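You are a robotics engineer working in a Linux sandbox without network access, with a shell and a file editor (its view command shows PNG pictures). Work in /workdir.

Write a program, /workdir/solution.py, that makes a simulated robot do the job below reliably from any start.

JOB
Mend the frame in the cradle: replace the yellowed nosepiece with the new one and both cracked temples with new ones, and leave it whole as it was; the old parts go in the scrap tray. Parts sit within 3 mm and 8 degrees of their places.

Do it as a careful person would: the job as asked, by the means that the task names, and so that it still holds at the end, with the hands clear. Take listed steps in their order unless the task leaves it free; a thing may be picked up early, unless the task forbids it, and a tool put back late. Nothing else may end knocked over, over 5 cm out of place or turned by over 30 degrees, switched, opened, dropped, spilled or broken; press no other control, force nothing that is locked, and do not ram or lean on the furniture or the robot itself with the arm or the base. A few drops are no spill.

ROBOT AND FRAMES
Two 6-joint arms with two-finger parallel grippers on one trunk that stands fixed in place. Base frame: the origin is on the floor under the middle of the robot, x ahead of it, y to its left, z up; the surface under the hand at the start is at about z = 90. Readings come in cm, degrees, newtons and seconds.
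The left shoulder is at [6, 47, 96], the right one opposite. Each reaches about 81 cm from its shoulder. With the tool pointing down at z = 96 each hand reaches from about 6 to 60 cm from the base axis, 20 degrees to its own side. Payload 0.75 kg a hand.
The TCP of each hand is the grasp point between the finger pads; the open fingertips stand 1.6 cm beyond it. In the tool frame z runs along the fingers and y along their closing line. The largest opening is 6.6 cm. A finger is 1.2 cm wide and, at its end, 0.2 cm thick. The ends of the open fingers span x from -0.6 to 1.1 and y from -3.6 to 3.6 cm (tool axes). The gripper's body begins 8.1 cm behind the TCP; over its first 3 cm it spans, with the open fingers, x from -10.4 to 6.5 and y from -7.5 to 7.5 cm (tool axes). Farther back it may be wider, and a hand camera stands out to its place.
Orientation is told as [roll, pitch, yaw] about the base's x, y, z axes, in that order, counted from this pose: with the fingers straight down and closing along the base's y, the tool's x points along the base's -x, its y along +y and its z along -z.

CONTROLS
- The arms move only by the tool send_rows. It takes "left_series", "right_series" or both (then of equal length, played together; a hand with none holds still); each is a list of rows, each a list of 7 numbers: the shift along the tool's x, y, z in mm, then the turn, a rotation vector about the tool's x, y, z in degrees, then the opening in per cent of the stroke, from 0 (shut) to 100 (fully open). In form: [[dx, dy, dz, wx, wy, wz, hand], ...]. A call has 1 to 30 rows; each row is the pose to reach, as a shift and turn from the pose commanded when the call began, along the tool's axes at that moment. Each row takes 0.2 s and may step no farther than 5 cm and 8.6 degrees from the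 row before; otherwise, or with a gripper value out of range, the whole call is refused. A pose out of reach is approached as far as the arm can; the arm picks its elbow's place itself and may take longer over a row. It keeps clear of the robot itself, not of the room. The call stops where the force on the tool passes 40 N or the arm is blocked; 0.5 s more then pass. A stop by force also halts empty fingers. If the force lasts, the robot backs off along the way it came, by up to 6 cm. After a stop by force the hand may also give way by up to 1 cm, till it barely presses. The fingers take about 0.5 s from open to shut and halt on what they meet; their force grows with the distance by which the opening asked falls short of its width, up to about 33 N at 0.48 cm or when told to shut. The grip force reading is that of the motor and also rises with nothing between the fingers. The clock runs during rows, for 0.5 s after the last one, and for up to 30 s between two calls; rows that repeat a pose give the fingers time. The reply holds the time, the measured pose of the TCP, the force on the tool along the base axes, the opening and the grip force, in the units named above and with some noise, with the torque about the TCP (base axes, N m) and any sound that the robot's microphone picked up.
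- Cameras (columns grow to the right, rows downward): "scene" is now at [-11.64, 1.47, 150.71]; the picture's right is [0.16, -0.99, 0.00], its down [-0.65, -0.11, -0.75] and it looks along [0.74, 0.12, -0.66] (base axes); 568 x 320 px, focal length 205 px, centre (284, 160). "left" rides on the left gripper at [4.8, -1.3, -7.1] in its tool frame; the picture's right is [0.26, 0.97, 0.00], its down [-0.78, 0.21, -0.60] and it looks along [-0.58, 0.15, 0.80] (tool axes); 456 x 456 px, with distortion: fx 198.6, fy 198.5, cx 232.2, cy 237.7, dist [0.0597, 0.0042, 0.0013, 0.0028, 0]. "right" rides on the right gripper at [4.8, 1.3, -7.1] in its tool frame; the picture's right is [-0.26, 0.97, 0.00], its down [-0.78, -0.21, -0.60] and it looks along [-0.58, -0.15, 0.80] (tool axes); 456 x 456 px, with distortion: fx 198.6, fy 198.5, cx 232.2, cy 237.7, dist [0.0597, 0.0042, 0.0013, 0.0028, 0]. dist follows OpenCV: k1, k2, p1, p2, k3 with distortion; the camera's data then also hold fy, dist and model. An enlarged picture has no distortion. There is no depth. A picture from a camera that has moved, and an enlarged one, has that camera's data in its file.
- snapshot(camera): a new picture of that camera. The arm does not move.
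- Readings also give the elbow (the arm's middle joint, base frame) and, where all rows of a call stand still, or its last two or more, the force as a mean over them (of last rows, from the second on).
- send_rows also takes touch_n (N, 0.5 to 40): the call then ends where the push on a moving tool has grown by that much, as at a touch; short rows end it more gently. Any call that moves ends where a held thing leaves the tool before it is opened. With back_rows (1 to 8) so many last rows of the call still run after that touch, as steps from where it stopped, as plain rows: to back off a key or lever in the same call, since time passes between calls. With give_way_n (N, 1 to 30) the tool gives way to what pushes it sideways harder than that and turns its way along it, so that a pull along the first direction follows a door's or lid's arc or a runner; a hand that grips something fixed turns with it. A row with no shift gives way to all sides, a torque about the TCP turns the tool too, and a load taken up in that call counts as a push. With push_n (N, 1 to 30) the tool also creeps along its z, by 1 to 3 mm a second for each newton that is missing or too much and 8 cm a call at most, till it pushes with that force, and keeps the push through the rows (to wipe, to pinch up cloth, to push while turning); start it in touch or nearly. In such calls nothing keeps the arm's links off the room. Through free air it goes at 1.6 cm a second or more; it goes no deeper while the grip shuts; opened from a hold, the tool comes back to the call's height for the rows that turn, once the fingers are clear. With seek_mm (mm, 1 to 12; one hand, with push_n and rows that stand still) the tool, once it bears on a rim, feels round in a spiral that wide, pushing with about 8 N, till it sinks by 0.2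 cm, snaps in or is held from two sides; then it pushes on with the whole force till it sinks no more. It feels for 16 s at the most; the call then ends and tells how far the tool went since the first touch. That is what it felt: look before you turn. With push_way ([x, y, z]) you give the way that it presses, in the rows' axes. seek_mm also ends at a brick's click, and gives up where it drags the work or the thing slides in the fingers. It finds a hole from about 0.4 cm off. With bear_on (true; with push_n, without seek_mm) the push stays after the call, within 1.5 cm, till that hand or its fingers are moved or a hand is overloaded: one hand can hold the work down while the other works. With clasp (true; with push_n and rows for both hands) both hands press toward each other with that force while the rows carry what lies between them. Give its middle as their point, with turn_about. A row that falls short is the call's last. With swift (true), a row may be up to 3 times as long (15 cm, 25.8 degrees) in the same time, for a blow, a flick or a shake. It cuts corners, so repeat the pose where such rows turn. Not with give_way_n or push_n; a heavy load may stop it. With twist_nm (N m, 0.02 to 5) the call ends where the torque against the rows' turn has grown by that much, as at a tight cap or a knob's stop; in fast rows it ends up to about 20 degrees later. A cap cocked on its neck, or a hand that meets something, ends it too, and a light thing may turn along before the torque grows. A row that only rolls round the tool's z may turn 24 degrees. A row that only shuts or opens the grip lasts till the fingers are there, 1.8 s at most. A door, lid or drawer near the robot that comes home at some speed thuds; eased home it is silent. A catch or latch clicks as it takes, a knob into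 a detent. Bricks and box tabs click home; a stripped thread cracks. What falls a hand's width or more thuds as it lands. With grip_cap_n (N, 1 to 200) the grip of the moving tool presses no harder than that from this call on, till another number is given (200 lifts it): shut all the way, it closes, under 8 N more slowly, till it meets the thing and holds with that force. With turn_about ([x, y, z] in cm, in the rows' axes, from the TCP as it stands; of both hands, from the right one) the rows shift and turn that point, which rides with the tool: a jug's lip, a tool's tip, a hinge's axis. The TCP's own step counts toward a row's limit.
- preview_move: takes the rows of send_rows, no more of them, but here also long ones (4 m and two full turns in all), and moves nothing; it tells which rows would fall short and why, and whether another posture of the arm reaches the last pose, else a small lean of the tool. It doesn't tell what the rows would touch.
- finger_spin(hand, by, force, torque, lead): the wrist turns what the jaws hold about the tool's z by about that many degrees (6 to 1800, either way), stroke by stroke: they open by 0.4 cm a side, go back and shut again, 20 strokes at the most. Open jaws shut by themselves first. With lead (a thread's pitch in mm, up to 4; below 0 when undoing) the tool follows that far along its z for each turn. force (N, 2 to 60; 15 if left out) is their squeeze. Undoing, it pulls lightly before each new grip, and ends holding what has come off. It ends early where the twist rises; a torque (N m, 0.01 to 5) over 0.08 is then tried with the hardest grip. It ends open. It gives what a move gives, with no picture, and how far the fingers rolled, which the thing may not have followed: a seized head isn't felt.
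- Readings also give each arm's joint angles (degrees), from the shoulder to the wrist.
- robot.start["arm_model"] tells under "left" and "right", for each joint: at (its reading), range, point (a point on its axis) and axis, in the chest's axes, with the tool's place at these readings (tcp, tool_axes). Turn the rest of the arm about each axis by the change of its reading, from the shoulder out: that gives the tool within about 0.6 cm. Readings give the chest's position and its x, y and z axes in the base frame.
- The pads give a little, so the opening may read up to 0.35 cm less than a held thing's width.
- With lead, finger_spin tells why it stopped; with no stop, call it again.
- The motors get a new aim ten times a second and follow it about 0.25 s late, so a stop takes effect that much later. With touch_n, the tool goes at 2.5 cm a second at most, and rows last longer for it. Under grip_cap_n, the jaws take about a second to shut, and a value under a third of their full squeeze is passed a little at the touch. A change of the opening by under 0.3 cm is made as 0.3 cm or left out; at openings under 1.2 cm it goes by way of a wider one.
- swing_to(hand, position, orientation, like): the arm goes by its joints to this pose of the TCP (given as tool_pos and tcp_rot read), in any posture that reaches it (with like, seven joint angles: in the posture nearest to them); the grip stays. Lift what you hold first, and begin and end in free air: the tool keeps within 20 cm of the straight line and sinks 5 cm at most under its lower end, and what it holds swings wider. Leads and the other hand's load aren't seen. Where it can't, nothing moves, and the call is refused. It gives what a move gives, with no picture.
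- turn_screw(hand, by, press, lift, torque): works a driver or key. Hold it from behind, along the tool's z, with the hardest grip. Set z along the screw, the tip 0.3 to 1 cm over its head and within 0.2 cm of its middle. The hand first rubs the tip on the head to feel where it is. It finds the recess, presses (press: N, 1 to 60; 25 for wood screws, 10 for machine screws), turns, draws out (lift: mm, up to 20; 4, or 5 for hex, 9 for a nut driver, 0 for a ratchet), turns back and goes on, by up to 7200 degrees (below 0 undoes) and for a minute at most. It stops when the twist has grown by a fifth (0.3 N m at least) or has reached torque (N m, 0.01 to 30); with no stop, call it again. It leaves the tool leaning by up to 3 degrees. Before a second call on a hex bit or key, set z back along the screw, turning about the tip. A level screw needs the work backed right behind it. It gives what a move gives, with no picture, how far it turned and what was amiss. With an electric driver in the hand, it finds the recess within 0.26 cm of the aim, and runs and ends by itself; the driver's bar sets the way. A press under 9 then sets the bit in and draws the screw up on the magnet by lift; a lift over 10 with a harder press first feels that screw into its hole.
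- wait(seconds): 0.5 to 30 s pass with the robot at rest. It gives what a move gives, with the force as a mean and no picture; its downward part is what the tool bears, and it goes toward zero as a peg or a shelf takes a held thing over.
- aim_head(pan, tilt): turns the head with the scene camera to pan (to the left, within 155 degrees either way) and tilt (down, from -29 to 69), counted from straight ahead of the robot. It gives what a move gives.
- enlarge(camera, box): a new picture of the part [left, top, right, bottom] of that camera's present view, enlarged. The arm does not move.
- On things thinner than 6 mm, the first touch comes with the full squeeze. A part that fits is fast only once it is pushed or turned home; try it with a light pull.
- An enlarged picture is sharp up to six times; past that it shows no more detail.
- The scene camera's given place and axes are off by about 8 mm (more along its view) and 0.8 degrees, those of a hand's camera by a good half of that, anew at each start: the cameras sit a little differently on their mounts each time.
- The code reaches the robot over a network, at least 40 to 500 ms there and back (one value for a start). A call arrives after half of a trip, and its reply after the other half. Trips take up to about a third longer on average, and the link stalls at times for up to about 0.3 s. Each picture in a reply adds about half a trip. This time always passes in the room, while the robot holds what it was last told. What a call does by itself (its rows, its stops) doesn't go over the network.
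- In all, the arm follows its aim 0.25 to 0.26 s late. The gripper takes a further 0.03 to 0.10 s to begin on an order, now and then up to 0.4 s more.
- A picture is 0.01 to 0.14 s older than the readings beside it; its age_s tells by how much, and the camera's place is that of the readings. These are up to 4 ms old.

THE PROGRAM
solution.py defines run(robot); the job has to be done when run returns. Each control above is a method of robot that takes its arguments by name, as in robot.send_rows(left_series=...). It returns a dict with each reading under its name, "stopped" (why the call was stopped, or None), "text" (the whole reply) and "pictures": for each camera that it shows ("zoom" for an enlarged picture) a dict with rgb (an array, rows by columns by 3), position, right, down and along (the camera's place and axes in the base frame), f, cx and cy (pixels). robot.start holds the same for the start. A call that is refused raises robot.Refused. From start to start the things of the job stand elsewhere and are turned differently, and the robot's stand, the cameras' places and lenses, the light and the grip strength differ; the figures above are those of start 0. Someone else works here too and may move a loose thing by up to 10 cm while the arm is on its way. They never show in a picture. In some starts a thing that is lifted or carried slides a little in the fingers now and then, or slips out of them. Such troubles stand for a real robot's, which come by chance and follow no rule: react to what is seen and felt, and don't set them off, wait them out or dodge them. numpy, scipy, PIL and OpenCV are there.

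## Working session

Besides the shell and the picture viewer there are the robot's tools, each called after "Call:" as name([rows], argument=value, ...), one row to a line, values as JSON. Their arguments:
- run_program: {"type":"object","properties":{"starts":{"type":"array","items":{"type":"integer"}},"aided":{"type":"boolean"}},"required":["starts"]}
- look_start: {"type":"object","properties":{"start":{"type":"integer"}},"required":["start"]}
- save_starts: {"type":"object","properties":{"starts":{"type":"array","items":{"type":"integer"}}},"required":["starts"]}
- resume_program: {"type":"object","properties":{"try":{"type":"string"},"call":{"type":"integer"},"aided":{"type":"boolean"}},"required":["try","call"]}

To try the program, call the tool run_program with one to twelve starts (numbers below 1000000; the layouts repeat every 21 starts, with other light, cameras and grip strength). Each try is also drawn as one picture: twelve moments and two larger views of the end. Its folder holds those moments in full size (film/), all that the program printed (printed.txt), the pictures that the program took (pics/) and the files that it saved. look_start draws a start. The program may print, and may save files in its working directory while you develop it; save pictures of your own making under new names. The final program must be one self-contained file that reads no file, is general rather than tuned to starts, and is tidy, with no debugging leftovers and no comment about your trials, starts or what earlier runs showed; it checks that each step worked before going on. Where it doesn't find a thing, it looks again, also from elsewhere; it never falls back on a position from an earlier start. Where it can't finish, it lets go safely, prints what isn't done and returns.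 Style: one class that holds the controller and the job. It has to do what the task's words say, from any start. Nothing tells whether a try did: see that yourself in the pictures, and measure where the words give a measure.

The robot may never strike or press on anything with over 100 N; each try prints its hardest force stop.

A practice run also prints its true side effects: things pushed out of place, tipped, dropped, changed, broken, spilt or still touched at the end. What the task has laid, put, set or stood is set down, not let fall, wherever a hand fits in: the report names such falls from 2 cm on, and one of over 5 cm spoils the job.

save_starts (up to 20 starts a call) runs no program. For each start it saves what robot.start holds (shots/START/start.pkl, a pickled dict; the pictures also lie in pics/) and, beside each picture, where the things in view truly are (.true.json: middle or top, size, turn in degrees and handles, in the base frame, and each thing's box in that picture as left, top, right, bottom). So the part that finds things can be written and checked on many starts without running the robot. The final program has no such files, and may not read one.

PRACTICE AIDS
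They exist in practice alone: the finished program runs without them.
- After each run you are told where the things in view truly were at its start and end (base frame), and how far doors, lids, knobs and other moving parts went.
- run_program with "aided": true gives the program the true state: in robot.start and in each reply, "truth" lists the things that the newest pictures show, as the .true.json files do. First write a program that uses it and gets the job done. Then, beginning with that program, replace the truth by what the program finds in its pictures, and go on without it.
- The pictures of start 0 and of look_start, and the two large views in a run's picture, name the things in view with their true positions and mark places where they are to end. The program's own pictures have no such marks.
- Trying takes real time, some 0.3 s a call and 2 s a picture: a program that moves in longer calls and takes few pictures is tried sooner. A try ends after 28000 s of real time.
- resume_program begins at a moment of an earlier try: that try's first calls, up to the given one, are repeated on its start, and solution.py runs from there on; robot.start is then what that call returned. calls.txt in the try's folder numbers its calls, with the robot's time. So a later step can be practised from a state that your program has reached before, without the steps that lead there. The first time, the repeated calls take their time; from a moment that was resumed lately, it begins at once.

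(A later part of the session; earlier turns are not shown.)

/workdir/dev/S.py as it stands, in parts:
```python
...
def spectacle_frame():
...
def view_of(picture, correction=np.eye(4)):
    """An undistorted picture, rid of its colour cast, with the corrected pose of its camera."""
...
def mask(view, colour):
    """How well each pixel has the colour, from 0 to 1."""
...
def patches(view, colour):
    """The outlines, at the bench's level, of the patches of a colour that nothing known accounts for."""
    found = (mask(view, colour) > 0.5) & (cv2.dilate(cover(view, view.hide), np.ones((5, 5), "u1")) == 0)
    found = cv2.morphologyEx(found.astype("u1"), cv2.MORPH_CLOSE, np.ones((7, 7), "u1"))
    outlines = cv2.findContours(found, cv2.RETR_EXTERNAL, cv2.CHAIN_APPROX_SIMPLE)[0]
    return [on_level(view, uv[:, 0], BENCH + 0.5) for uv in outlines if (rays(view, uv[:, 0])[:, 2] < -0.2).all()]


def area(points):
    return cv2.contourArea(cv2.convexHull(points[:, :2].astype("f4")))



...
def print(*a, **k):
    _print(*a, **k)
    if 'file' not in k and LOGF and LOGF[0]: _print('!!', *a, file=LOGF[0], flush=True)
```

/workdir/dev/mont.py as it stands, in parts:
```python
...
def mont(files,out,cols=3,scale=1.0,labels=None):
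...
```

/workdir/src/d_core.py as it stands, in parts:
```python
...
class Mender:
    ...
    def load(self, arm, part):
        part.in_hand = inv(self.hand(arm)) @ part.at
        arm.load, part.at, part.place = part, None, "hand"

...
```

```bash
cd /workdir; cat src/f_plan.py src/g_job.py
```

```text
    # ---- choosing poses

    def clear_at(self, arm, poses, opening, near, moves=(2.5 * Z,)):
        """The clearance at poses where the fingertips are meant to come close to the things in near."""
        hand, tips = hand_shape(arm, opening), fingertip_shape(opening)
        gaps = self.free_space(arm, poses, hand + tips, self.room(self.bench, *near), moves)
        good = (gaps > 0) & (put(poses, np.concatenate(tips))[..., 2].min(1) > BENCH + 0.1)
        gaps[good] = np.minimum(gaps[good], 0.7 + self.free_space(arm, poses[good], hand, boxes_of([self.bench, *near])))
        return np.where(good, gaps, -np.inf)

    def merits(self, arm, part, at, which, near):
        """How good each of the chosen grips is with the part at that pose; -inf where it can't be had."""
        poses, merit = at @ part.grips[which], np.full(len(part.grips), -np.inf)
        near = [Bag(at=at, bulk=part.bulk), *near]
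        stood, part.at = part.at, None
        gaps = self.clear_at(arm, poses, part.opening, near)
        good = gaps > 0.3
        gaps[good] = np.minimum(gaps[good], self.clear_at(arm, poses[good] @ STAND_OFF, part.opening, near, ()) - 0.3)
        part.at = stood
        merit[which] = np.where(gaps > 0.3, np.minimum(gaps, 2) - 0.04 * np.maximum(15 - reserve(arm, poses), 0), -np.inf)
        return merit

    def sweep(self, arm, T, part):
        """The boxes that a hand fills while it goes to a part and lifts it."""
        return [box for U in (T, shift(3 * Z) @ T, shift(6 * Z) @ T, T @ STAND_OFF) for box in self.bulk(arm, U, part.opening)]

    def holds(self, arm, part):
        """Poses that press the frame down while a part is pulled, with their clearances, costs and levers."""
        x, y, side = grid((0.1, 0.7), (2.1, 2.7, 3.3, 4), (1, -1))
        points = np.c_[x, y * side, 0 * x + LENS_TOP]
        nose = [other for other in others(self.parts, [part]) if other.seat == "nose" and other.place == "seat"]
        points = np.array([*points, *(put(SEATS["nose"], other.top * Z) for other in nose)])
        edges = np.array([(-1.9, 0), (1.9, 0), (0, -6.7), (0, 6.7)])        # that the frame would tip over
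        lever = ((length(edges) ** 2 - edges @ SEATS[part.seat][:2, 3])
                 / (length(edges) ** 2 - points[:, :2] @ edges.T)).max(1)
        i, yaw, tilt, spin = grid(np.flatnonzero(lever < 2.5), range(-120, 121, 20), range(12, 67, 9), range(0, 360, 30))
        points, lever, R = points[i.astype(int)], lever[i.astype(int)], pointing(yaw, tilt, spin)
        poses = self.frame.at @ tips_on(points, R)
        gaps, on_nose = np.zeros(len(poses)), points[:, 2] > LENS_TOP
        gaps[on_nose] = self.clear_at(arm, poses[on_nose], 0, [self.frame, *nose])
        gaps[~on_nose] = self.clear_at(arm, poses[~on_nose], 0, [self.frame])
        return poses, gaps, lever + 0.008 * tilt + 0.05 * np.maximum(12 - reserve(arm, poses), 0), lever

    def drop_pose(self, arm, part, in_hand, floor=None):
        """The hand's pose that lays the part lowest on a floor, or in the scrap tray, and its height there."""
        floor = self.tray.at @ shift(TRAY_FLOOR * Z) if floor is None else floor
        poses = floor @ part.scrapped @ inv(in_hand)
        body = hand_shape(arm, part.opening) + fingertip_shape(part.opening) + placed(in_hand, part.bulk)
        poses = shift(np.outer(floor[2, 3] + 0.4 - put(poses, np.concatenate(body))[..., 2].min(1), Z)) @ poses
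        for lift in 0, 0.7, 1.5:
            T = shift(lift * Z) @ poses
            gaps = self.free_space(arm, T, body, self.room(self.bench, part), (6 * Z,))
            height = put(T @ in_hand, [part.middle])[:, 0, 2] - floor[2, 3]
            cost = np.where(gaps > 1, height - 0.5 * np.minimum(gaps, 2.5), np.inf)
            if cost.min() < np.inf:
                return T[cost.argmin()], height[cost.argmin()]
        return None, np.inf

    def reaches_tray(self, arm):
        return length((self.tray.at[:3, 3] - arm.shoulder)[:2]) < 78

    def plan_pull(self, part):
        """Which hand pulls the part with which grip, and where the other one holds the frame."""
        plans = []
        for arm in filter(self.reaches_tray, self.arms):
            merit = self.merits(arm, part, part.at, slice(None), [self.frame]) - part.grip_cost
            poses, gaps, cost, lever = self.holds(arm.other, part)
            few = np.argsort(cost - np.minimum(gaps, 2))[:500]
            few = few[gaps[few] > 0.8]
            holder = solid(self.body(arm.other, 0))
            for i in best_of(merit, 30 if len(few) else 0):
                sweep = solid(self.sweep(arm, part.at @ part.grips[i], part))
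                tight = np.minimum(0.7 * self.gaps(arm.other, joints_for(arm.other, poses[few]), holder, sweep), gaps[few])
                score = np.where(tight > 0.7, np.minimum(tight, 2) - cost[few] + merit[i], -np.inf)
                plans += [Bag(arm=arm, grip=i, hold=poses[few[k]], lever=lever[few[k]], score=score[k])
                          for k in best_of(score, 1)]
        best = Bag(score=-np.inf)
        for plan in sorted(plans, key=lambda plan: -plan.score):
            if plan.score > best.score:
                height = self.drop_pose(plan.arm, part, inv(part.grips[plan.grip]))[1]
                plan.score -= 0.5 * max(height - 1.5, 0) if height < 4 else np.inf
                best = max(best, plan, key=lambda plan: plan.score)
        if best.score == -np.inf:
            raise RuntimeError(f"there is no way to pull the {part.name}")
        return best

    def prospects(self, arm, part):
        """How good each grip is for taking the part to where it belongs."""
        if any(part is old for old in self.old):
            return np.full(len(part.grips), 2.0 if self.reaches_tray(arm) else -np.inf)
        merit = self.merits(arm, part, self.seat(part), part.fit_cost < np.inf, [self.frame]) - part.fit_cost
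        good = merit > -np.inf
        poses, points = self.seat(part) @ part.grips[good], put(self.frame.at, self.frame.marks)
        shown = np.min([self.in_sight(arm, shift(up * Z) @ poses, points, boxes_of([self.clutter, *self.parts]), 1).mean(1)
                        for up in (0, 3)], 0)
        merit[good] -= np.where(shown > 0.2, 2 * np.maximum(0.6 - shown, 0), np.inf)
        return merit

    def free_spots(self, part, rest):
        """Poses in which a part can lie on the bench, well clear of everything."""
        x, y, yaw = grid((-8, 8), range(-12, 13, 4), range(0, 360, 30))
        spots = np.array([lying(part, rest, a, put(self.frame.at, (b, c, 0))) for a, b, c in zip(yaw, x, y)])
        return spots[clearance(solid(part.bulk), spots, solid(self.room(self.bench, part))) > 2]

    def plan_fetch(self, part):
        """Which hand takes the part with which grip, and where it first lays it for a better grip, if it must."""
        picks = [self.merits(arm, part, part.at, slice(None), []) - part.grip_cost for arm in self.arms]
        ends = [self.prospects(arm, part) for arm in self.arms]
        plans = [Bag(arm=arm, grip=i, spot=None, score=pick[i] + end[i])
                 for arm, pick, end in zip(self.arms, picks, ends) for i in best_of(pick + end, 1)]
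        if part.place == "bench" and not any(plan.score > 2 for plan in plans):
            for spot in self.free_spots(part, part.rest):
                onward = max((self.merits(arm, part, spot, best_of(end, 20), []) - part.grip_cost + end).max()
                             for arm, end in zip(self.arms, ends))
                for arm, pick in zip(self.arms, picks):
                    if onward - 1.5 > max([plan.score for plan in plans], default=-np.inf):
                        both = np.minimum(pick, self.merits(arm, part, spot, best_of(pick, 40), []) - part.grip_cost)
                        plans += [Bag(arm=arm, grip=i, spot=spot, score=onward + both[i] - 3.3) for i in best_of(both, 1)]
        return max(plans, key=lambda plan: plan.score, default=Bag(score=-np.inf))

    def ease(self, first, second):
        """How well two spare parts can be fitted in this order."""
        score = self.plan_fetch(first).score
        stood, first.at = first.at, self.seat(first)
        score = min(score, self.plan_fetch(second).score)
        first.at = stood
        return score

    def lookouts(self, arm, T):
        """Poses from which the other hand sees the part go in, across this hand's line of sight."""
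        part, other = arm.load, arm.other
        at = T @ part.in_hand
        yaw, tilt, spin, far = grid(range(-140, 141, 15), range(10, 61, 10), (0, -35, 35, 180), (14, 18, 23, 29))
        aim = 0.6 * put(at, part.middle / 3) + 0.4 * put(self.frame.at, LENS_TOP * Z)
        poses = self.watching(other, aim, pointing(yaw, tilt, spin), far)
        gaps = self.free_space(other, poses, self.body(other), self.room() + self.sweep(arm, T, part))
        poses, gaps = poses[gaps > 1.5], gaps[gaps > 1.5]
        screens = self.bulk(arm, T)[:9]
        frame_seen = self.frame_in_sight(other, poses, screens).mean(1)
        part_seen = self.in_sight(other, poses, put(at, part.near_peg), self.room(self.bench, self.frame) + screens)
        mine, theirs = at[:3, 3] - (T @ arm.camera)[:3, 3], at[:3, 3] - (poses @ other.camera)[:, :3, 3]
        across = length(np.cross(mine / length(mine), theirs / length(theirs)[:, None]))
        return spread_out(poses, np.minimum(frame_seen, 0.7) + part_seen.mean(1) + 0.5 * part_seen[:, 0] + 1.5 * across
                          + 0.1 * np.minimum(gaps, 3.5) - 0.03 * length(theirs), 3)

    # ---- taking parts

    def close_on(self, arm, part, grip):
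        """Go in along the fingers from the stand-off and grip."""
        T = part.at @ part.grips[grip]
        part.grip_cost[grip] += 0.3         # another try shall prefer another grip
        self.settle(arm, T @ shift(-2 * Z), 0.25)
        self.settle(arm, T, 0.15, 3)
        self.fingers(arm, 0)
        if self.gap(arm) < EMPTY:
            raise RuntimeError(f"the {arm.name} hand missed the {part.name}")

    def let_go(self, arm, place, away):
        part = self.unload(arm, place)
        self.fingers(arm, part.opening)
        self.line(arm, away)

    def touch_down(self, arm, T):
        """Set the shut fingers on something from above."""
        self.travel(arm, shift(2 * Z) @ T)
        self.settle(arm, shift(1.6 * Z) @ T, 0.3)
        self.settle(arm, shift(0.7 * Z) @ T, 0.2)
        self.descend(arm, T, 0.6)
        return self.hand(arm)

    def pull(self, part):
        """Pull an old part out of its socket while the other hand holds the frame down."""
        self.park(*self.arms)
        plan = self.plan_pull(part)
        arm, holder = plan.arm, plan.arm.other
        self.fingers(holder, 0)
        self.take_bearings(holder, plan.hold)
        hold = self.touch_down(holder, plan.hold)
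        self.bear(holder, hold, FINGERTIP, -10 * Z, 4)
        self.fingers(arm, part.opening)
        self.take_bearings(arm, part.at @ part.grips[plan.grip])
        self.travel(arm, part.at @ part.grips[plan.grip] @ STAND_OFF)
        self.close_on(arm, part, plan.grip)
        T, self.sounds = self.hand(arm), ""
        peg = put(inv(T), part.at[:3, 3])
        for force in range(4, 33, 2):
            self.bear(holder, hold, FINGERTIP, -min(plan.lever * force + 5, 30) * Z)
            self.bear(arm, T, peg, force * Z)
            if "pop" in self.sounds or put(self.hand(arm), peg)[2] - part.at[2, 3] > 1:
                break
        if "pop" not in self.sounds:
            self.settle(arm, T, 0.2)
            raise RuntimeError(f"the {part.name} didn't come out")
        part.at = self.hand(arm) @ inv(T) @ part.at
        self.load(arm, part)
        self.line(arm, shift(3 * Z) @ T, free=False)
        self.bear(holder, hold, FINGERTIP, 0 * Z, 4)
        self.line(holder, shift(2 * Z) @ hold, free=False)

    def pick(self, part):
        """Pick a part off the bench or the board; returns the plan that it was taken by."""
        carrier = self.board if part.place == "board" else part
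        self.park(*self.arms)
        if carrier.at is None or not self.recognise(None, carrier, 1.5):
            self.search(carrier)
        measured_by = None
        for _ in range(5):
            plan = self.plan_fetch(part)
            if plan.score == -np.inf:
                raise RuntimeError(f"there is no way to take the {part.name}")
            arm = plan.arm
            self.fingers(arm, part.opening)
            if arm is not measured_by:
                measured_by = arm if self.inspect(arm, carrier) else None
                continue
            self.travel(arm, part.at @ part.grips[plan.grip] @ STAND_OFF)
            if self.recognise(arm, part):
                self.close_on(arm, part, plan.grip)
                self.load(arm, part)
                self.line(arm, shift(3 * Z) @ self.hand(arm), 0.6, free=False)
                return plan
            part.grip_cost[plan.grip] += 0.3
            measured_by = None
        raise RuntimeError(f"the {part.name} isn't where it was seen")

    def set_down(self, arm, T, place, height=3):
        """Lower the hand to a pose, or until it touches, and let go."""
        self.settle(arm, shift(0.6 * height * Z) @ T, 0.3)
        self.descend(arm, T, 0.2)
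        self.let_go(arm, place, shift(height * Z) @ T)

    def lay_aside(self, arm, spot):
        T = spot @ inv(arm.load.in_hand)
        self.travel(arm, shift(3 * Z) @ T)
        self.set_down(arm, T, "bench")

    def fetch(self, part):
        """Get a part into a hand that can take it to where it belongs; returns that hand."""
        for _ in range(3):
            if part.place != "hand":
                plan = self.pick(part)
                if plan.spot is not None:
                    self.lay_aside(plan.arm, plan.spot)
            if part.place == "hand":
                return next(arm for arm in self.arms if arm.load is part)
        raise RuntimeError(f"the {part.name} can't be gripped as it is needed")

    def discard(self, arm):
        """Lay the held part in the scrap tray, which is looked for again once the hand is over it."""
        part = arm.load
        self.park(arm.other)
        for _ in range(3):
            T, tray = self.drop_pose(arm, part, part.in_hand)[0], self.tray.at
            if T is None:
                break
            self.travel(arm, shift(6 * Z) @ T)
            if not (self.recognise(None, self.tray) or self.recognise(arm, self.tray)):
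                self.search(self.tray)
            elif length(put(self.tray.at, self.tray.marks) - put(tray, self.tray.marks)).max() < 0.8:
                self.set_down(arm, T, "tray", 6)
                part.at = None
                return
        raise RuntimeError(f"the {part.name} can't be laid in the scrap tray")

    # ---- fitting parts

    def sight_load(self, arm, enough=0.48):
        """Measure the held part, which may have slid in the fingers, against the frame with both cameras."""
        part, views = arm.load, []
        for eye in self.arms:
            whole = self.locate(eye, rough=False) or self.locate(eye)
            if whole is None:
                return False
            views.append(self.look(eye, put(self.held(arm), part.near_peg), 14))
            views[-1].T, views[-1].hide = whole.T, whole.hide + boxes_of(self.parts)

        def measure(x, z, pivot):
            T = self.hand(arm) @ shift(FINGERTIP + (x, 0, z)) @ pose(about(Y, pivot)) @ shift(-FINGERTIP) @ part.in_hand
            spread = (0.3, 0.3, 0.3, 3, 3, 2)
            seen = fit(part.shape[:-1], T, views, edge_colour(part), spread, (30, 20, 12, 8, 5), pivot=0 * Z)
            return fit(part.shape, seen.T, views, None, spread, (5, 4, 3), prior=T, pivot=0 * Z)

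        seen = measure(0, 0, 0)
        if seen.share < enough:
            slides = grid((-0.35, 0, 0.35), (-0.7, -0.35, 0, 0.35), (-14, 0, 14)).T
            fits = [measure(*slid) for slid in slides]
            seen = fits[np.argmax([seen.count for seen in fits] * (1 - np.abs(slides) @ (0.1, 0.1, 0.007)))]
        self.views, self.seen = views, seen  #DEV
        if seen.share > 0.42:
            part.in_hand = inv(self.hand(arm)) @ seen.T
        return seen.share > 0.42

    def offset(self, arm):
        """Where the tip of the held part's peg is from the mouth of its socket."""
        return put(inv(self.seat(arm.load)) @ self.held(arm), -arm.load.peg * Z)

    def over_seat(self, arm, height):
        """The hand's pose that holds the peg's tip that high over the socket's mouth."""
        part = arm.load
        return self.seat(part) @ shift((height + part.peg) * Z) @ inv(part.in_hand)

    def aim(self, arm, height, step=1.5):
        """Bring the peg to that height over its socket, and see where it has got to."""
        self.line(arm, self.over_seat(arm, height), step, free=height > 0)
        if not self.sight_load(arm):
            raise RuntimeError(f"the {arm.load.name} isn't seen well in the hand")
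        return self.offset(arm)

    def insert(self, arm):
        """Guide the held part's peg into its socket and press it home."""
        part = arm.load
        self.park(arm.other)
        self.fingers(arm.other, STROKE)
        self.take_bearings(arm, self.over_seat(arm, 0))
        self.travel(arm, self.over_seat(arm, 2.5))
        for T in self.lookouts(arm, self.over_seat(arm, 0)):
            self.travel(arm.other, T)
            if self.sight_load(arm, 0.7):
                break
        self.aim(arm, 1.6)
        for _ in range(5):
            for height in 0.8, 0.3, 0.3:
                off = self.aim(arm, height)
                if height < 0.5 and length(off[:2]) < 0.08:
                    break
            if self.aim(arm, -0.4, 0.2)[2] < -0.2:
                break
        else:
            raise RuntimeError(f"the peg of the {part.name} doesn't find its socket")
        home = self.push_home(arm, self.over_seat(arm, -part.peg), part.in_hand[:3, 3], 6 if part.top else 30)
        if not home and not part.top:
            raise RuntimeError(f"the {part.name} didn't snap home")
        self.let_go(arm, "seat" if home else "socket", self.hand(arm) @ STAND_OFF)
        part.at, part.fitter = self.seat(part), arm

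    def push_home(self, arm, T, point, most):
        """Press down ever harder until the peg snaps in; tells whether it did."""
        self.sounds = ""
        for force in range(3, most + 1, 3):
            if not self.bear(arm, T, point, -force * Z) or "snap" in self.sounds:
                break
        self.bear(arm, self.hand(arm), point, -3 * Z, 3)
        return "snap" in self.sounds

    def press(self, part):
        """Press a part that sits loose in its socket home with the shut fingertips."""
        arm, top = part.fitter, put(self.seat(part), (part.top + 0.15) * Z)
        T = tips_on(top, (self.seat(part) @ inv(part.in_hand))[:3, :3])
        self.travel(arm, shift(2.5 * Z) @ T)
        self.fingers(arm, 0)
        self.locate(arm)
        T = self.touch_down(arm, T)
        home = self.push_home(arm, T, put(inv(T), top), 30)
        self.line(arm, shift(2.5 * Z) @ T, free=False)
        if not home:
            part.place = "socket" if self.recognise(arm.other, part) else "bench"
            raise RuntimeError(f"the {part.name} didn't snap home")
        part.place = "seat"

    # ---- the job

    def take_off(self, part):
        if part.place == "seat":
            self.pull(part)
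        self.discard(self.fetch(part))

    def put_on(self, part):
        if part.place != "socket":
            self.insert(self.fetch(part))
        if part.place == "socket":
            self.press(part)

    def empty_hands(self):
        """Lay what is still held on a free patch of the bench."""
        for arm in self.arms:
            if arm.load:
                self.park(arm.other)
                floors = self.frame.at @ pose(about(Z, 90), np.c_[grid((-8, 8), (0, -6, 6), (0,)).T])
                T = min((self.drop_pose(arm, arm.load, arm.load.in_hand, floor) for floor in floors),
                        key=lambda drop: drop[1])[0]
                if T is None:
                    raise RuntimeError(f"there is no place to lay the {arm.load.name}")
                self.travel(arm, shift(6 * Z) @ T)
                self.set_down(arm, T, "bench", 6)

    def recover(self):
        """Stop pressing, let go of what is still fast and back away."""
        for arm in self.arms:
            self.bear(arm, self.hand(arm), FINGERTIP, 0 * Z, 3)
            if not arm.load:
                self.fingers(arm, max(arm.opening, 2.2))
            self.line(arm, shift(2 * Z) @ self.hand(arm) @ (np.eye(4) if arm.load else STAND_OFF), free=False)

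    def attempt(self, step, *arguments):
        """Try a step a few times; tells whether it worked."""
        for tries in range(4):
            try:
                if tries:
                    self.recover()
                step(*arguments)
                return True
            except (RuntimeError, self.robot.Refused) as trouble:
                print(trouble)
        return False

    def steps(self):
        """The job's steps; a new part is put on only where the old one has come off."""
        for part in self.old:
            yield self.take_off, part
        nose, right, left = self.new
        for part in (nose,):
            yield self.put_on, part
        for part in (left, right) if self.ease(left, right) > self.ease(right, left) + 0.5 else (right, left):
            yield self.put_on, part

    def mend(self):
        if self.attempt(self.survey):
            for step, part in self.steps():
                if not self.attempt(step, part):
                    break
        self.attempt(self.empty_hands)
        self.attempt(self.park, *self.arms)
```

```bash
cd /workdir; cat dev/hooks.py dev/lay.py dev/rep.py dev/p3.py dev/p2.py; ls dev
```

```text
# ---- development hooks
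import pickle, json, time, base64, zlib, traceback
from PIL import Image
np.set_printoptions(precision=2, suppress=True, linewidth=170)
QUIET = [0]
_call = Mender.call
def call(self, control, **a):
    self.ncall = getattr(self, 'ncall', 0) + 1
    class R:
        def __getattr__(s, n):
            def f(**k):
                rep = getattr(robot, n)(**k)
                if 'zoom' in rep.get('pictures', {}): self.pic = rep['pictures']['zoom']
                for l in rep['text'].split('\n'):
                    if n not in ('enlarge', 'snapshot') and not l.startswith(('time_s', 'left_', 'right_', 'chest', 'head pan')) and 'joints allow' not in l and 'stops so far' not in l: log('   >>', self.ncall, l[:170])
                return rep
            return f
    robot = self.robot; self.robot = R()
    try: return _call(self, control, **a)
    finally: self.robot = robot
Mender.call = call
LOGF = []
def log(*a):
    if not LOGF: LOGF.append(open('log.txt', 'w') if CUR and hasattr(CUR[-1].robot, 'send_rows') else None)
    print(*a, file=LOGF[0], flush=True)
_fit = fit
def fit(*a, **k):
    r = _fit(*a, **k); fit.last = (round(float(r.share), 2), int(r.count)); return r
fit.last = None
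def draw(view, pieces, im=None, col=(255, 0, 0)):
    im = np.clip(view.image, 0, 255).astype('u1') if im is None else im
    for u in outline(view, pieces, getattr(view, 'hide', ()), 3)[1]: im[int(u[1]):int(u[1]) + 2, int(u[0]):int(u[0]) + 2] = col
    return im
def describe(T):
    z = T[:3, 2]; yaw = heading(z); tilt = 180 - lean(T); M = pointing(yaw, tilt).T @ T[:3, :3]
    return '(%.1f %.1f %.1f | %.0f %.0f %.0f)' % (*put(T, FINGERTIP), yaw, tilt, heading(M[:, 0]))
def where(T): return None if T is None else '(%.2f %.2f %.2f | yaw %.0f lean %.0f)' % (*T[:3, 3], heading(T[:3, 0]), lean(T))
STATES = {}; CUR = []
def mark(m, name):
    d = {k: v for k, v in m.__dict__.items() if k not in ('robot', 'now', 'pic', 'lenses', 'views', 'seen')}
    d['lenses'] = {k: {**p, 'rgb': np.zeros(p['rgb'].shape[:2] + (3,), 'u1')} for k, p in m.lenses.items()}
    STATES[name] = (m.ncall, base64.b64encode(zlib.compress(pickle.dumps(slim(d)))).decode())
    json.dump(STATES, open('states.json', 'w')); log('MARK', name, 'call', m.ncall, 't', m.now['time_s'], 'cpu %.0f' % time.process_time())
KEEP = ('at', 'place', 'rest', 'in_hand')
def slim(d):
    out = {k: d[k] for k in ('lenses', 'sounds', 'ncall')}
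    out['things'] = [{k: getattr(t, k) for k in KEEP if hasattr(t, k)} for t in (d['frame'], d['tray'], d['board'], *d['parts'])]
    out['clutter'] = d['clutter'].bulk
    out['arms'] = [{**{k: v for k, v in a.__dict__.items() if k not in ('other', 'load')}, 'load': a.load and a.load.name} for a in d['arms']]
    return out
def resume(robot):
    d = pickle.loads(zlib.decompress(base64.b64decode(STATE[1])))
    m = Mender(Bag(start={**robot.start, 'pictures': d['lenses']})); m.robot = robot; m.sounds, m.ncall, m.clutter.bulk = d['sounds'], d['ncall'], d['clutter']
    for t, v in zip((m.frame, m.tray, m.board, *m.parts), d['things']): t.__dict__.update(v)
    for a, v in zip(m.arms, d['arms']): a.__dict__.update(v); a.load = next((p for p in m.parts if p.name == v['load']), None)
    return m
_init = Mender.__init__
def init(self, robot): _init(self, robot); self.ncall = 0; CUR.append(self)
Mender.__init__ = init
def run(robot):
    try: test(robot)
    except Exception:
        print(traceback.format_exc()[-900:])
    m = CUR[-1]; mark(m, 'end'); pickle.dump({k: v for k, v in m.now.items() if k != 'pictures'}, open('now.pkl', 'wb'))
def wrap(name, after=None, before=None):
    if not hasattr(Mender, name): return
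    f = getattr(Mender, name)
    def g(self, *a, **k):
        if before: before(self, *a, **k)
        r = f(self, *a, **k)
        if after: after(self, r, *a, **k)
        return r
    setattr(Mender, name, g)
wrap('note', lambda m, r, t, seen: log('  note', m.ncall, t.name, r, '%.2f %d' % (seen.share, seen.count), where(getattr(seen, 'T', None))))
wrap('calibrate', lambda m, r, a: log('  calibrate', a.name, fit.last, a.mount[:3, 3], angle(a.mount)))
wrap('locate', before=lambda m, a, rough=True: setattr(a, 'was', put(m.hand(a), FINGERTIP)),
     after=lambda m, r, a, rough=True: log('  locate', m.ncall, a.name, r is not None, fit.last, put(m.hand(a), FINGERTIP) - a.was))
wrap('travel', before=lambda m, a, T: log('  travel', m.ncall + 1, a.name, describe(T)))
VERB = [0]
def rel(m, arm):
    T = inv(m.seat(arm.load)) @ m.held(arm)
    return '%s %s' % (m.offset(arm), angle(T).round(1))
def show(m, arm, name):
    P = placed(m.held(arm), arm.load.shape)
    Image.fromarray(np.concatenate([draw(v, placed(m.frame.at, m.frame.shape), draw(v, P, None, (255, 255, 0))) for v in m.views], 1)).save(name + '.png')
def after_sight(m, r, a, *k):
    log('  sight', m.ncall, r, '%.2f %d' % (m.seen.share, m.seen.count) if m.views else None, 'before', a.before, 'now', rel(m, a))
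    if m.views: show(m, a, 'sight%03d' % m.ncall)
wrap('sight_load', after_sight, lambda m, a, *k: (setattr(a, 'before', m.offset(a)), setattr(m, 'views', None)))
wrap('plan_pull', lambda m, p, part: log('PULL', part.name, p.arm.name, describe(part.at @ part.grips[p.grip]), 'hold', describe(p.hold), 'lever %.1f score %.1f' % (p.lever, p.score)))
wrap('plan_fetch', lambda m, p, part: p.score > -99 and log('FETCH', part.name, p.arm.name, p.grip, describe(part.at @ part.grips[p.grip]), 'spot', where(p.spot), 'score %.1f' % p.score))
wrap('close_on', lambda m, r, a, part, g: log('  gripped', m.ncall, m.gap(a), put(m.hand(a), FINGERTIP) - put(part.at @ part.grips[g], FINGERTIP)))
wrap('bear', lambda m, r, a, T, p, f, *k: log('    bear', m.ncall, a.name, round(f[2]), put(m.hand(a), p) - put(T, p), m.now[a.name + '_ft_force']))
wrap('let_go', before=lambda m, a, place, away: log('  let go', m.ncall + 1, a.load.name, place, where(m.held(a)), 'low %.2f' % put(m.held(a), np.concatenate(a.load.shape))[:, 2].min()))
for _n in ('survey', 'pull', 'pick', 'discard', 'lay_aside', 'insert', 'press'):
    wrap(_n, lambda m, r, *a, _n=_n: mark(m, '%s%d' % (_n, m.ncall)))
_print = print
def print(*a, **k):
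    _print(*a, **k)
    if 'file' not in k and LOGF and LOGF[0]: _print('!!', *a, file=LOGF[0], flush=True)
import sys,json,glob; sys.path.insert(0,'/workdir/dev')
from S import *
import S
def things(s):
    T={}
    for f in glob.glob(f'/workdir/shots/{s}/pics/*.true.json'):
        for t in json.load(open(f))['things']:
            if 'centre' in t and not any(u['centre']==t['centre'] for u in T.get(t['name'],[])): T.setdefault(t['name'],[]).append(t)
    return T
def ended(run,name='end'):
    d=glob.glob(f'/workdir/runs/{run}*')[0]; S.STATE=json.load(open(d+'/states.json'))[name]
    return S.resume(Bag(start=pickle.load(open(d+'/now.pkl','rb'))))
def mender(s,stage=0):
    T=things(s); m=Mender(Bag(start=pickle.load(open(f'/workdir/shots/{s}/start.pkl','rb')))); m.T=T
    x,y=T['glasses front'][0]['centre'][:2]; ok=lambda T: Bag(share=1,count=99,T=T); N=Mender.note
    S.log=lambda *a:None
    m.note(m.frame,ok(shift((x,y,90)))); m.note(m.tray,ok(shift((x-.5,y+18.5,90))))
    if 'spares board' in T: b=T['spares board'][0]; m.note(m.board,ok(pose(about(Z,b['yaw']+90),(*b['centre'][:2],90))))
    if 'new nosepiece' in T:
        b=T['new nosepiece'][0]; n=m.new[0]; n.at=lying(n,n.rest,b['yaw']+90,np.array(b['centre']))
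    m.clutter.bulk=[span(x+24,100,-90,90,0,30),span(x+13.2,x+33,y-27,y-1,0,5),span(x+13.8,x+16,y+13,y+24,0,5),span(x+12,x+27,y+28,y+46,0,5)]
    for p in m.old[:stage]: p.at=None; p.place='tray'
    for a in m.arms:
        P=pose(pointing(-45*a.side,10),(26,38*a.side,118)); m.now[a.name+'_tool_pos']=P[:3,3]; m.now[a.name+'_tcp_rot']=Rotation.from_matrix(P[:3,:3]@FINGERS_DOWN).as_euler('xyz',degrees=True)
    return m
import sys,glob,re
for r in sys.argv[1:]:
  for d in sorted(glob.glob(f'/workdir/runs/{int(r):03d}*')):
    try: L=open(d+'/log.txt').read().split('\n')
    except: print(d,'no log'); continue
    out=[];n=0;f=None;lastf={}
    for i,l in enumerate(L):
        w=l.split()
        if not w: continue
        if w[0]=='PULL': out.append('|pull:%s,lv%s'%(l.split('(')[0].split()[-1][0],re.search(r'lever (\S+)',l)[1]))
        if w[0]=='sight': n+=1
        if w[0]=='gripped': out.append('g'+w[2])
        if 'heard' in l:
            nxt=next((x.split() for x in L[i+1:i+4] if x.split()[:1]==['bear']),None)
            out.append(l.split('heard: ')[1].replace(' ','')+('@%s'%nxt[3] if nxt and nxt[1]==w[1] else '#'+w[1]))
        if 'stopped' in l and 'changed by as much' not in l: out.append('[STOP#%s %s]'%(w[1],l.split('): ')[-1][:48].replace('the force on the tool passed its limit at','')))
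        if w[0]=='!!': out.append('[!! '+l[3:70]+']')
        if w[0]=='MARK':
            k=re.sub(r'\d','',w[1])
            if k=='insert': out.append('ins(%d)#%s'%(n,w[3])); n=0
            if k=='lay_aside': out.append('aside')
            if k=='pick': out.append('|pick#'+w[3])
            if k=='end': out.append('END %s calls cpu %s'%(w[3],w[-1]))
        if w[0]=='note' and 'False' in l: out.append('(no %s#%s)'%(l.split(' False')[0].split()[-1],w[1]))
        if w[0]=='let' and ' tray ' in l: out.append('drop%.1f'%(float(w[-1])-90.4))
    print(d.split('/')[-1],' '.join(out))
from lay import *
S.log=lambda *a:None
for r,k in (('026_start2',0),('026_start6',1)):
    m=ended(r); p=m.old[k]; print(r,[a.shoulder for a in m.arms],[a.error for a in m.arms],[(b.min(0)[:2].round().tolist(),b.max(0)[:2].round().tolist()) for b in m.clutter.bulk])
    a=m.left; merit=m.merits(a,p,p.at,slice(None),[m.frame])-p.grip_cost; print((merit>-9).sum(),merit.max())
    poses,gaps,cost,lever=m.holds(m.right,p); print((gaps>.8).sum(),gaps.max(), (reserve(m.right,poses)>1).sum())
    for i in np.argsort(-gaps)[:4]: print(describe(poses[i]),gaps[i],reserve(m.right,poses[i]))
from lay import *
for s in map(int,sys.argv[1:]):
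    m=mender(s,3); n,r,l=m.new; n.at=m.seat(n)
    if m.board.at is not None: print(s,'%.1f %.1f'%(m.ease(r,l),m.ease(l,r)),end=' | ')
G.pkl
G2.pkl
G3.pkl
L.py
S.py
a.txt
b.txt
ba.py
ba2.py
fit_fing.py
g1.py
hooks.py
kin.py
lay.py
lib0.py
lib1.py
lib2.py
m.png
m2.png
mk.sh
models.py
mont.py
p1.py
p2.py
p3.py
plan1.py
plan2.py
plan3.py
rep.py
shots
summ.py
t1.py
t10.py
t11.py
t2.py
t3.py
t4.py
t5.py
t6.py
t7.py
t8.py
t9.py
util.py
vis.py
```

View /workdir/start0/pics/000_scene.png

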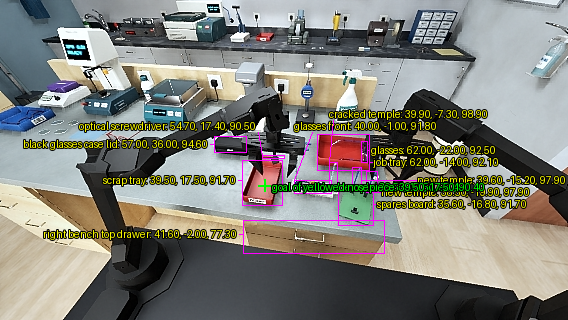

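```bash
cd /workdir; ls runs/026_start2 runs/026_start2/pics | head -60; python3 dev/rep.py 26; cat dev/mont.py
```

```text
runs/026_start2:
calls.txt
film
film.png
log.txt
now.pkl
pics
printed.txt
solution.py
states.json

runs/026_start2/pics:
000_left.json
000_left.png
000_right.json
000_right.png
000_scene.json
000_scene.png
001_zoom.json
001_zoom.png
002_zoom.json
002_zoom.png
007_scene.json
007_scene.png
008_zoom.json
008_zoom.png
009_zoom.json
009_zoom.png
010_zoom.json
010_zoom.png
012_scene.json
012_scene.png
013_zoom.json
013_zoom.png
014_zoom.json
014_zoom.png
016_scene.json
016_scene.png
017_zoom.json
017_zoom.png
018_zoom.json
018_zoom.png
019_zoom.json
019_zoom.png
020_zoom.json
020_zoom.png
021_zoom.json
021_zoom.png
022_zoom.json
022_zoom.png
023_zoom.json
023_zoom.png
024_zoom.json
024_zoom.png
025_zoom.json
025_zoom.png
026_zoom.json
026_zoom.png
027_zoom.json
027_zoom.png
026_start1 |pull:l,lv1.9 g0.84 pop@6 drop0.9 |pull:l,lv1.4 g0.64 pop@6 drop0.8 |pull:l,lv2.0 g2.1 pop@4 drop0.8 g1.74 |pick#137 aside g1.71 |pick#155 ins(6)#194 snap@-12 g0.81 |pick#223 snap@-12 ins(6)#264 g0.73 |pick#277 snap@-15 ins(6)#319 END 321 calls cpu 46
026_start11 |pull:l,lv1.9 g0.84 pop@6 drop0.7 |pull:l,lv1.4 [!! the right hand's camera doesn't find the frame] |pull:l,lv1.4 [!! the right hand's camera doesn't find the frame] |pull:l,lv1.4 [!! the right hand's camera doesn't find the frame] |pull:l,lv1.4 [!! the right hand's camera doesn't find the frame] END 118 calls cpu 28
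026_start12 |pull:l,lv1.9 g0.87 pop@-17 drop0.8 |pull:l,lv1.4 g0.68 pop@8 drop0.7 |pull:l,lv2.0 g1.98 pop@12 drop0.9 g1.74 |pick#137 ins(6)#176 snap@-21 g0.31 |pick#206 snap@-6 ins(5)#239 (no temple#246) (no temple#250) [!! the new right temple isn't where it was seen] g0.74 |pick#266 snap@-12 ins(5)#304 END 307 calls cpu 37
026_start2 (no frame#9) (no frame#13) [!! there is no way to pull the cracked left temple] [!! there is no way to pull the cracked left temple] [!! there is no way to pull the cracked left temple] [!! there is no way to pull the cracked left temple] END 52 calls cpu 15
026_start6 |pull:l,lv1.9 g0.84 pop@6 drop0.7 [!! there is no way to pull the cracked right temple] [!! there is no way to pull the cracked right temple] [!! there is no way to pull the cracked right temple] [!! there is no way to pull the cracked right temple] END 76 calls cpu 8
026_start8 (no frame#10) (no frame#16) |pull:l,lv1.9 g0.85 pop@8 drop0.8 |pull:l,lv1.4 g0.67 pop@10 drop1.3 |pull:l,lv2.0 g2.11 pop@12 drop0.6 g1.74 |pick#157 ins(5)#192 snap@-21 g0.74 |pick#223 [!! the new left temple didn't snap home] snap@-9 ins(26)#382 g0.74 |pick#397 snap@-6 ins(6)#436 END 438 calls cpu 47
import sys
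from PIL import Image, ImageDraw
def mont(files,out,cols=3,scale=1.0,labels=None):
    ims=[Image.open(f).convert('RGB') if isinstance(f,str) else f for f in files]
    ims=[i.resize((int(i.width*scale),int(i.height*scale)),Image.LANCZOS) for i in ims]
    w=max(i.width for i in ims);h=max(i.height for i in ims)
    rows=(len(ims)+cols-1)//cols
    M=Image.new('RGB',(w*cols,h*rows))
    for k,i in enumerate(ims):
        M.paste(i,((k%cols)*w,(k//cols)*h))
        l=labels[k] if labels else (files[k] if isinstance(files[k],str) else '')
        ImageDraw.Draw(M).text(((k%cols)*w+3,(k//cols)*h+3),l[-40:],fill=(255,255,0))
    M.save(out)
if __name__=='__main__':
    mont(sys.argv[4:],sys.argv[1],int(sys.argv[2]),float(sys.argv[3]))
```

```bash
cd /workdir/runs/026_start2; head -30 log.txt; python3 ../../dev/mont.py /tmp/m.png 3 0.9 pics/007_scene.png pics/008_zoom.png pics/009_zoom.png pics/010_zoom.png pics/012_scene.png pics/013_zoom.png pics/014_zoom.png pics/017_zoom.png pics/018_zoom.png pics/019_zoom.png pics/021_zoom.png pics/022_zoom.png
```

```text
  calibrate left (0.93, 159) [ 0.29 -0.11 -0.93] [-0.06  0.03  0.08]
  calibrate right (1.0, 155) [-0.22  0.14  0.33] [-0.04  0.1  -0.03]
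  travel 3 left (26.0 38.0 116.4 | -45 10 0)
  travel 4 right (26.0 -38.0 116.4 | 45 10 -0)
  note 9 frame False 0.25 67 (63.98 27.08 90.00 | yaw -10 lean 0)
  note 13 frame False 0.24 61 (64.08 27.53 90.00 | yaw 1 lean 0)
  note 19 frame True 0.56 181 (39.75 18.17 90.00 | yaw -1 lean 1)
  note 21 spares board True 0.66 111 (40.93 -0.73 90.00 | yaw 8 lean 2)
  note 24 scrap tray True 0.51 106 (58.53 7.65 90.00 | yaw -90 lean 0)
  note 31 new nosepiece True 0.54 29 (24.99 -8.81 90.52 | yaw -132 lean 20)
  travel 33 left (23.4 21.6 99.8 | -15 60 0)
  locate 34 left True (0.76, 203) [-0.99 -1.33  0.39]
  travel 35 left (26.0 38.0 116.4 | -45 10 0)
  travel 36 right (26.3 11.5 102.6 | 30 50 0)
  locate 37 right True (0.66, 184) [-0.11 -0.89  0.09]
  travel 38 right (26.0 -38.0 116.4 | 45 10 -0)
MARK survey38 call 38 t 39.7 cpu 5
!! there is no way to pull the cracked left temple
    bear 39 left 0 [ 0.16 -0.   -0.02] [-1.0, 0.2, 2.6]
    bear 41 right 0 [0.05 0.01 0.01] [0.6, 0.9, 3.0]
!! there is no way to pull the cracked left temple
    bear 43 left 0 [0.03 0.02 0.11] [1.7, -1.9, 2.0]
   >> 44 left hand out of reach, approached as far as the arm can: row 3 (row 3: joint 5 at its end (1 is at the shoulder); short by 0.3 cm and 0.0 degrees)
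    bear 45 right 0 [-0.02  0.    0.09] [3.1, 2.1, 4.5]
  travel 47 left (26.0 38.0 116.4 | -45 10 0)
  travel 48 right (26.0 -38.0 116.4 | 45 10 -0)
!! there is no way to pull the cracked left temple
    bear 49 left 0 [ 0.08 -0.06 -0.1 ] [-0.2, 0.4, 1.1]
    bear 51 right 0 [ 0.06  0.04 -0.09] [-2.1, -2.2, -4.6]
!! there is no way to pull the cracked left temple
```

View /tmp/m.png

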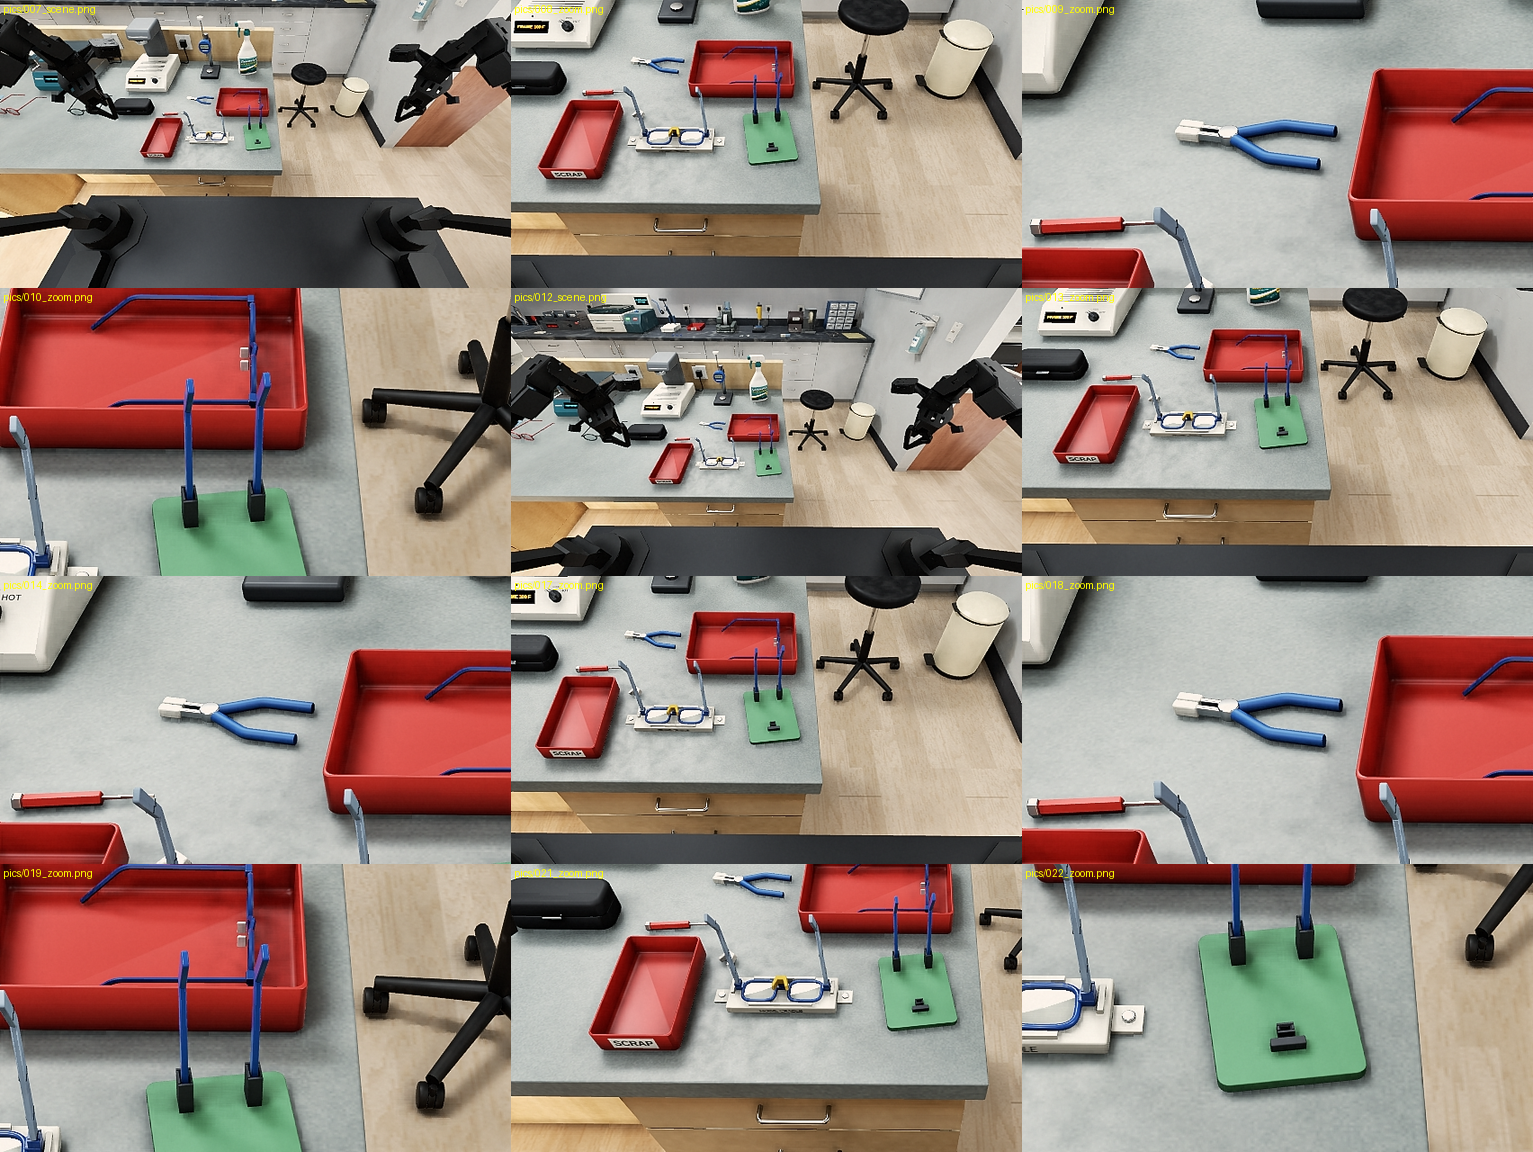

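```bash
cd /workdir; cat > dev/q1.py <<'E'
from lay import *
def pic(f):
    j=json.load(open(f+'.json')); j['rgb']=np.array(Image.open(f+'.png').convert('RGB')); return j
if __name__=='__main__':
    ims=[]
    for f in ('runs/026_start2/pics/008_zoom','runs/026_start8/pics/008_zoom'):
        p=pic('/workdir/'+f); v=view_of(p); print({k:x for k,x in p.items() if k!='rgb'})
        size=area(np.concatenate(spectacle_frame().shape)); print(size)
        for q in patches(v,'blue'): print(q.mean(0), area(q)/size)
        ims+=[Image.fromarray(p['rgb']),Image.fromarray((mask(v,'blue')*255).astype('u1')).convert('RGB')]
    from mont import mont; mont(ims,'/tmp/m.png',2,1.3)
E
cd dev; python3 q1.py; cat ../runs/026_start2/calls.txt | head -12
```

```text
{'position': [-11.9, -0.01, 148.9], 'right': [-0.0006, -1.0, 0.0], 'down': [-0.7657, 0.0004, -0.6431], 'along': [0.6431, -0.0004, -0.7657], 'f': 429.7, 'cx': 285.0, 'cy': 168.9, 'age_s': 0.018}
52.16732807272915
[39.26 14.95 90.5 ] 0.0
[39.62 13.64 90.5 ] 0.0008386622461726872
[39.62 20.16 90.5 ] 0.0008386524936306459
[39.68 17.4  90.5 ] 0.0012600905229545772
[40.22 13.25 90.5 ] 0.0
[41.88 19.09 90.5 ] 0.000443204076411552
[41.65 12.81 90.5 ] 0.018502809395470447
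[41.43 24.63 90.5 ] 0.05339401368276429
[42.97 17.18 90.5 ] 0.0
[52.42  2.87 90.5 ] 0.06873228424106588
[59.59  2.9  90.5 ] 0.0
[56.01 -2.45 90.5 ] 0.21176028995988425
[64.97 -2.17 90.5 ] 0.0007420483741889247
[64.76 25.19 90.5 ] 0.6415787364734954
[70.78 -2.11 90.5 ] 0.0165857060325026
{'position': [-12.33, 0.01, 149.41], 'right': [0.0012, -1.0, 0.0], 'down': [-0.7663, -0.0009, -0.6425], 'along': [0.6425, 0.0007, -0.7663], 'f': 434.6, 'cx': 285.0, 'cy': 168.6, 'age_s': 0.037}
52.16732807272915
[39.79 11.39 90.5 ] 0.005450233646240346
[40.76 10.83 90.5 ] 0.0
[40.28  8.54 90.5 ] 0.006778673411380917
[42.13 10.03 90.5 ] 0.0017733182870775732
[41.24 15.66 90.5 ] 0.07275000916542165
[41.5   4.26 90.5 ] 0.0976875830715542
[43.26 14.59 90.5 ] 0.0
[43.27  8.03 90.5 ] 0.00911558316158375
[ 54.57 -13.69  90.5 ] 0.3163446695898564
[55.79 -9.08 90.5 ] 0.5877516101748751
[ 66.61 -11.7   90.5 ] 0.00303414037990741
[65.57 17.16 90.5 ] 0.6788238593074662
[ 72.   -11.78  90.5 ] 0.0
1 0.1 s enlarge
2 0.3 s enlarge
3 3.0 s send_rows
4 5.7 s send_rows
5 6.9 s aim_head
6 7.0 s snapshot
7 7.2 s enlarge
8 7.3 s enlarge
9 7.8 s enlarge
10 9.4 s aim_head
11 9.5 s snapshot
12 9.7 s enlarge
```

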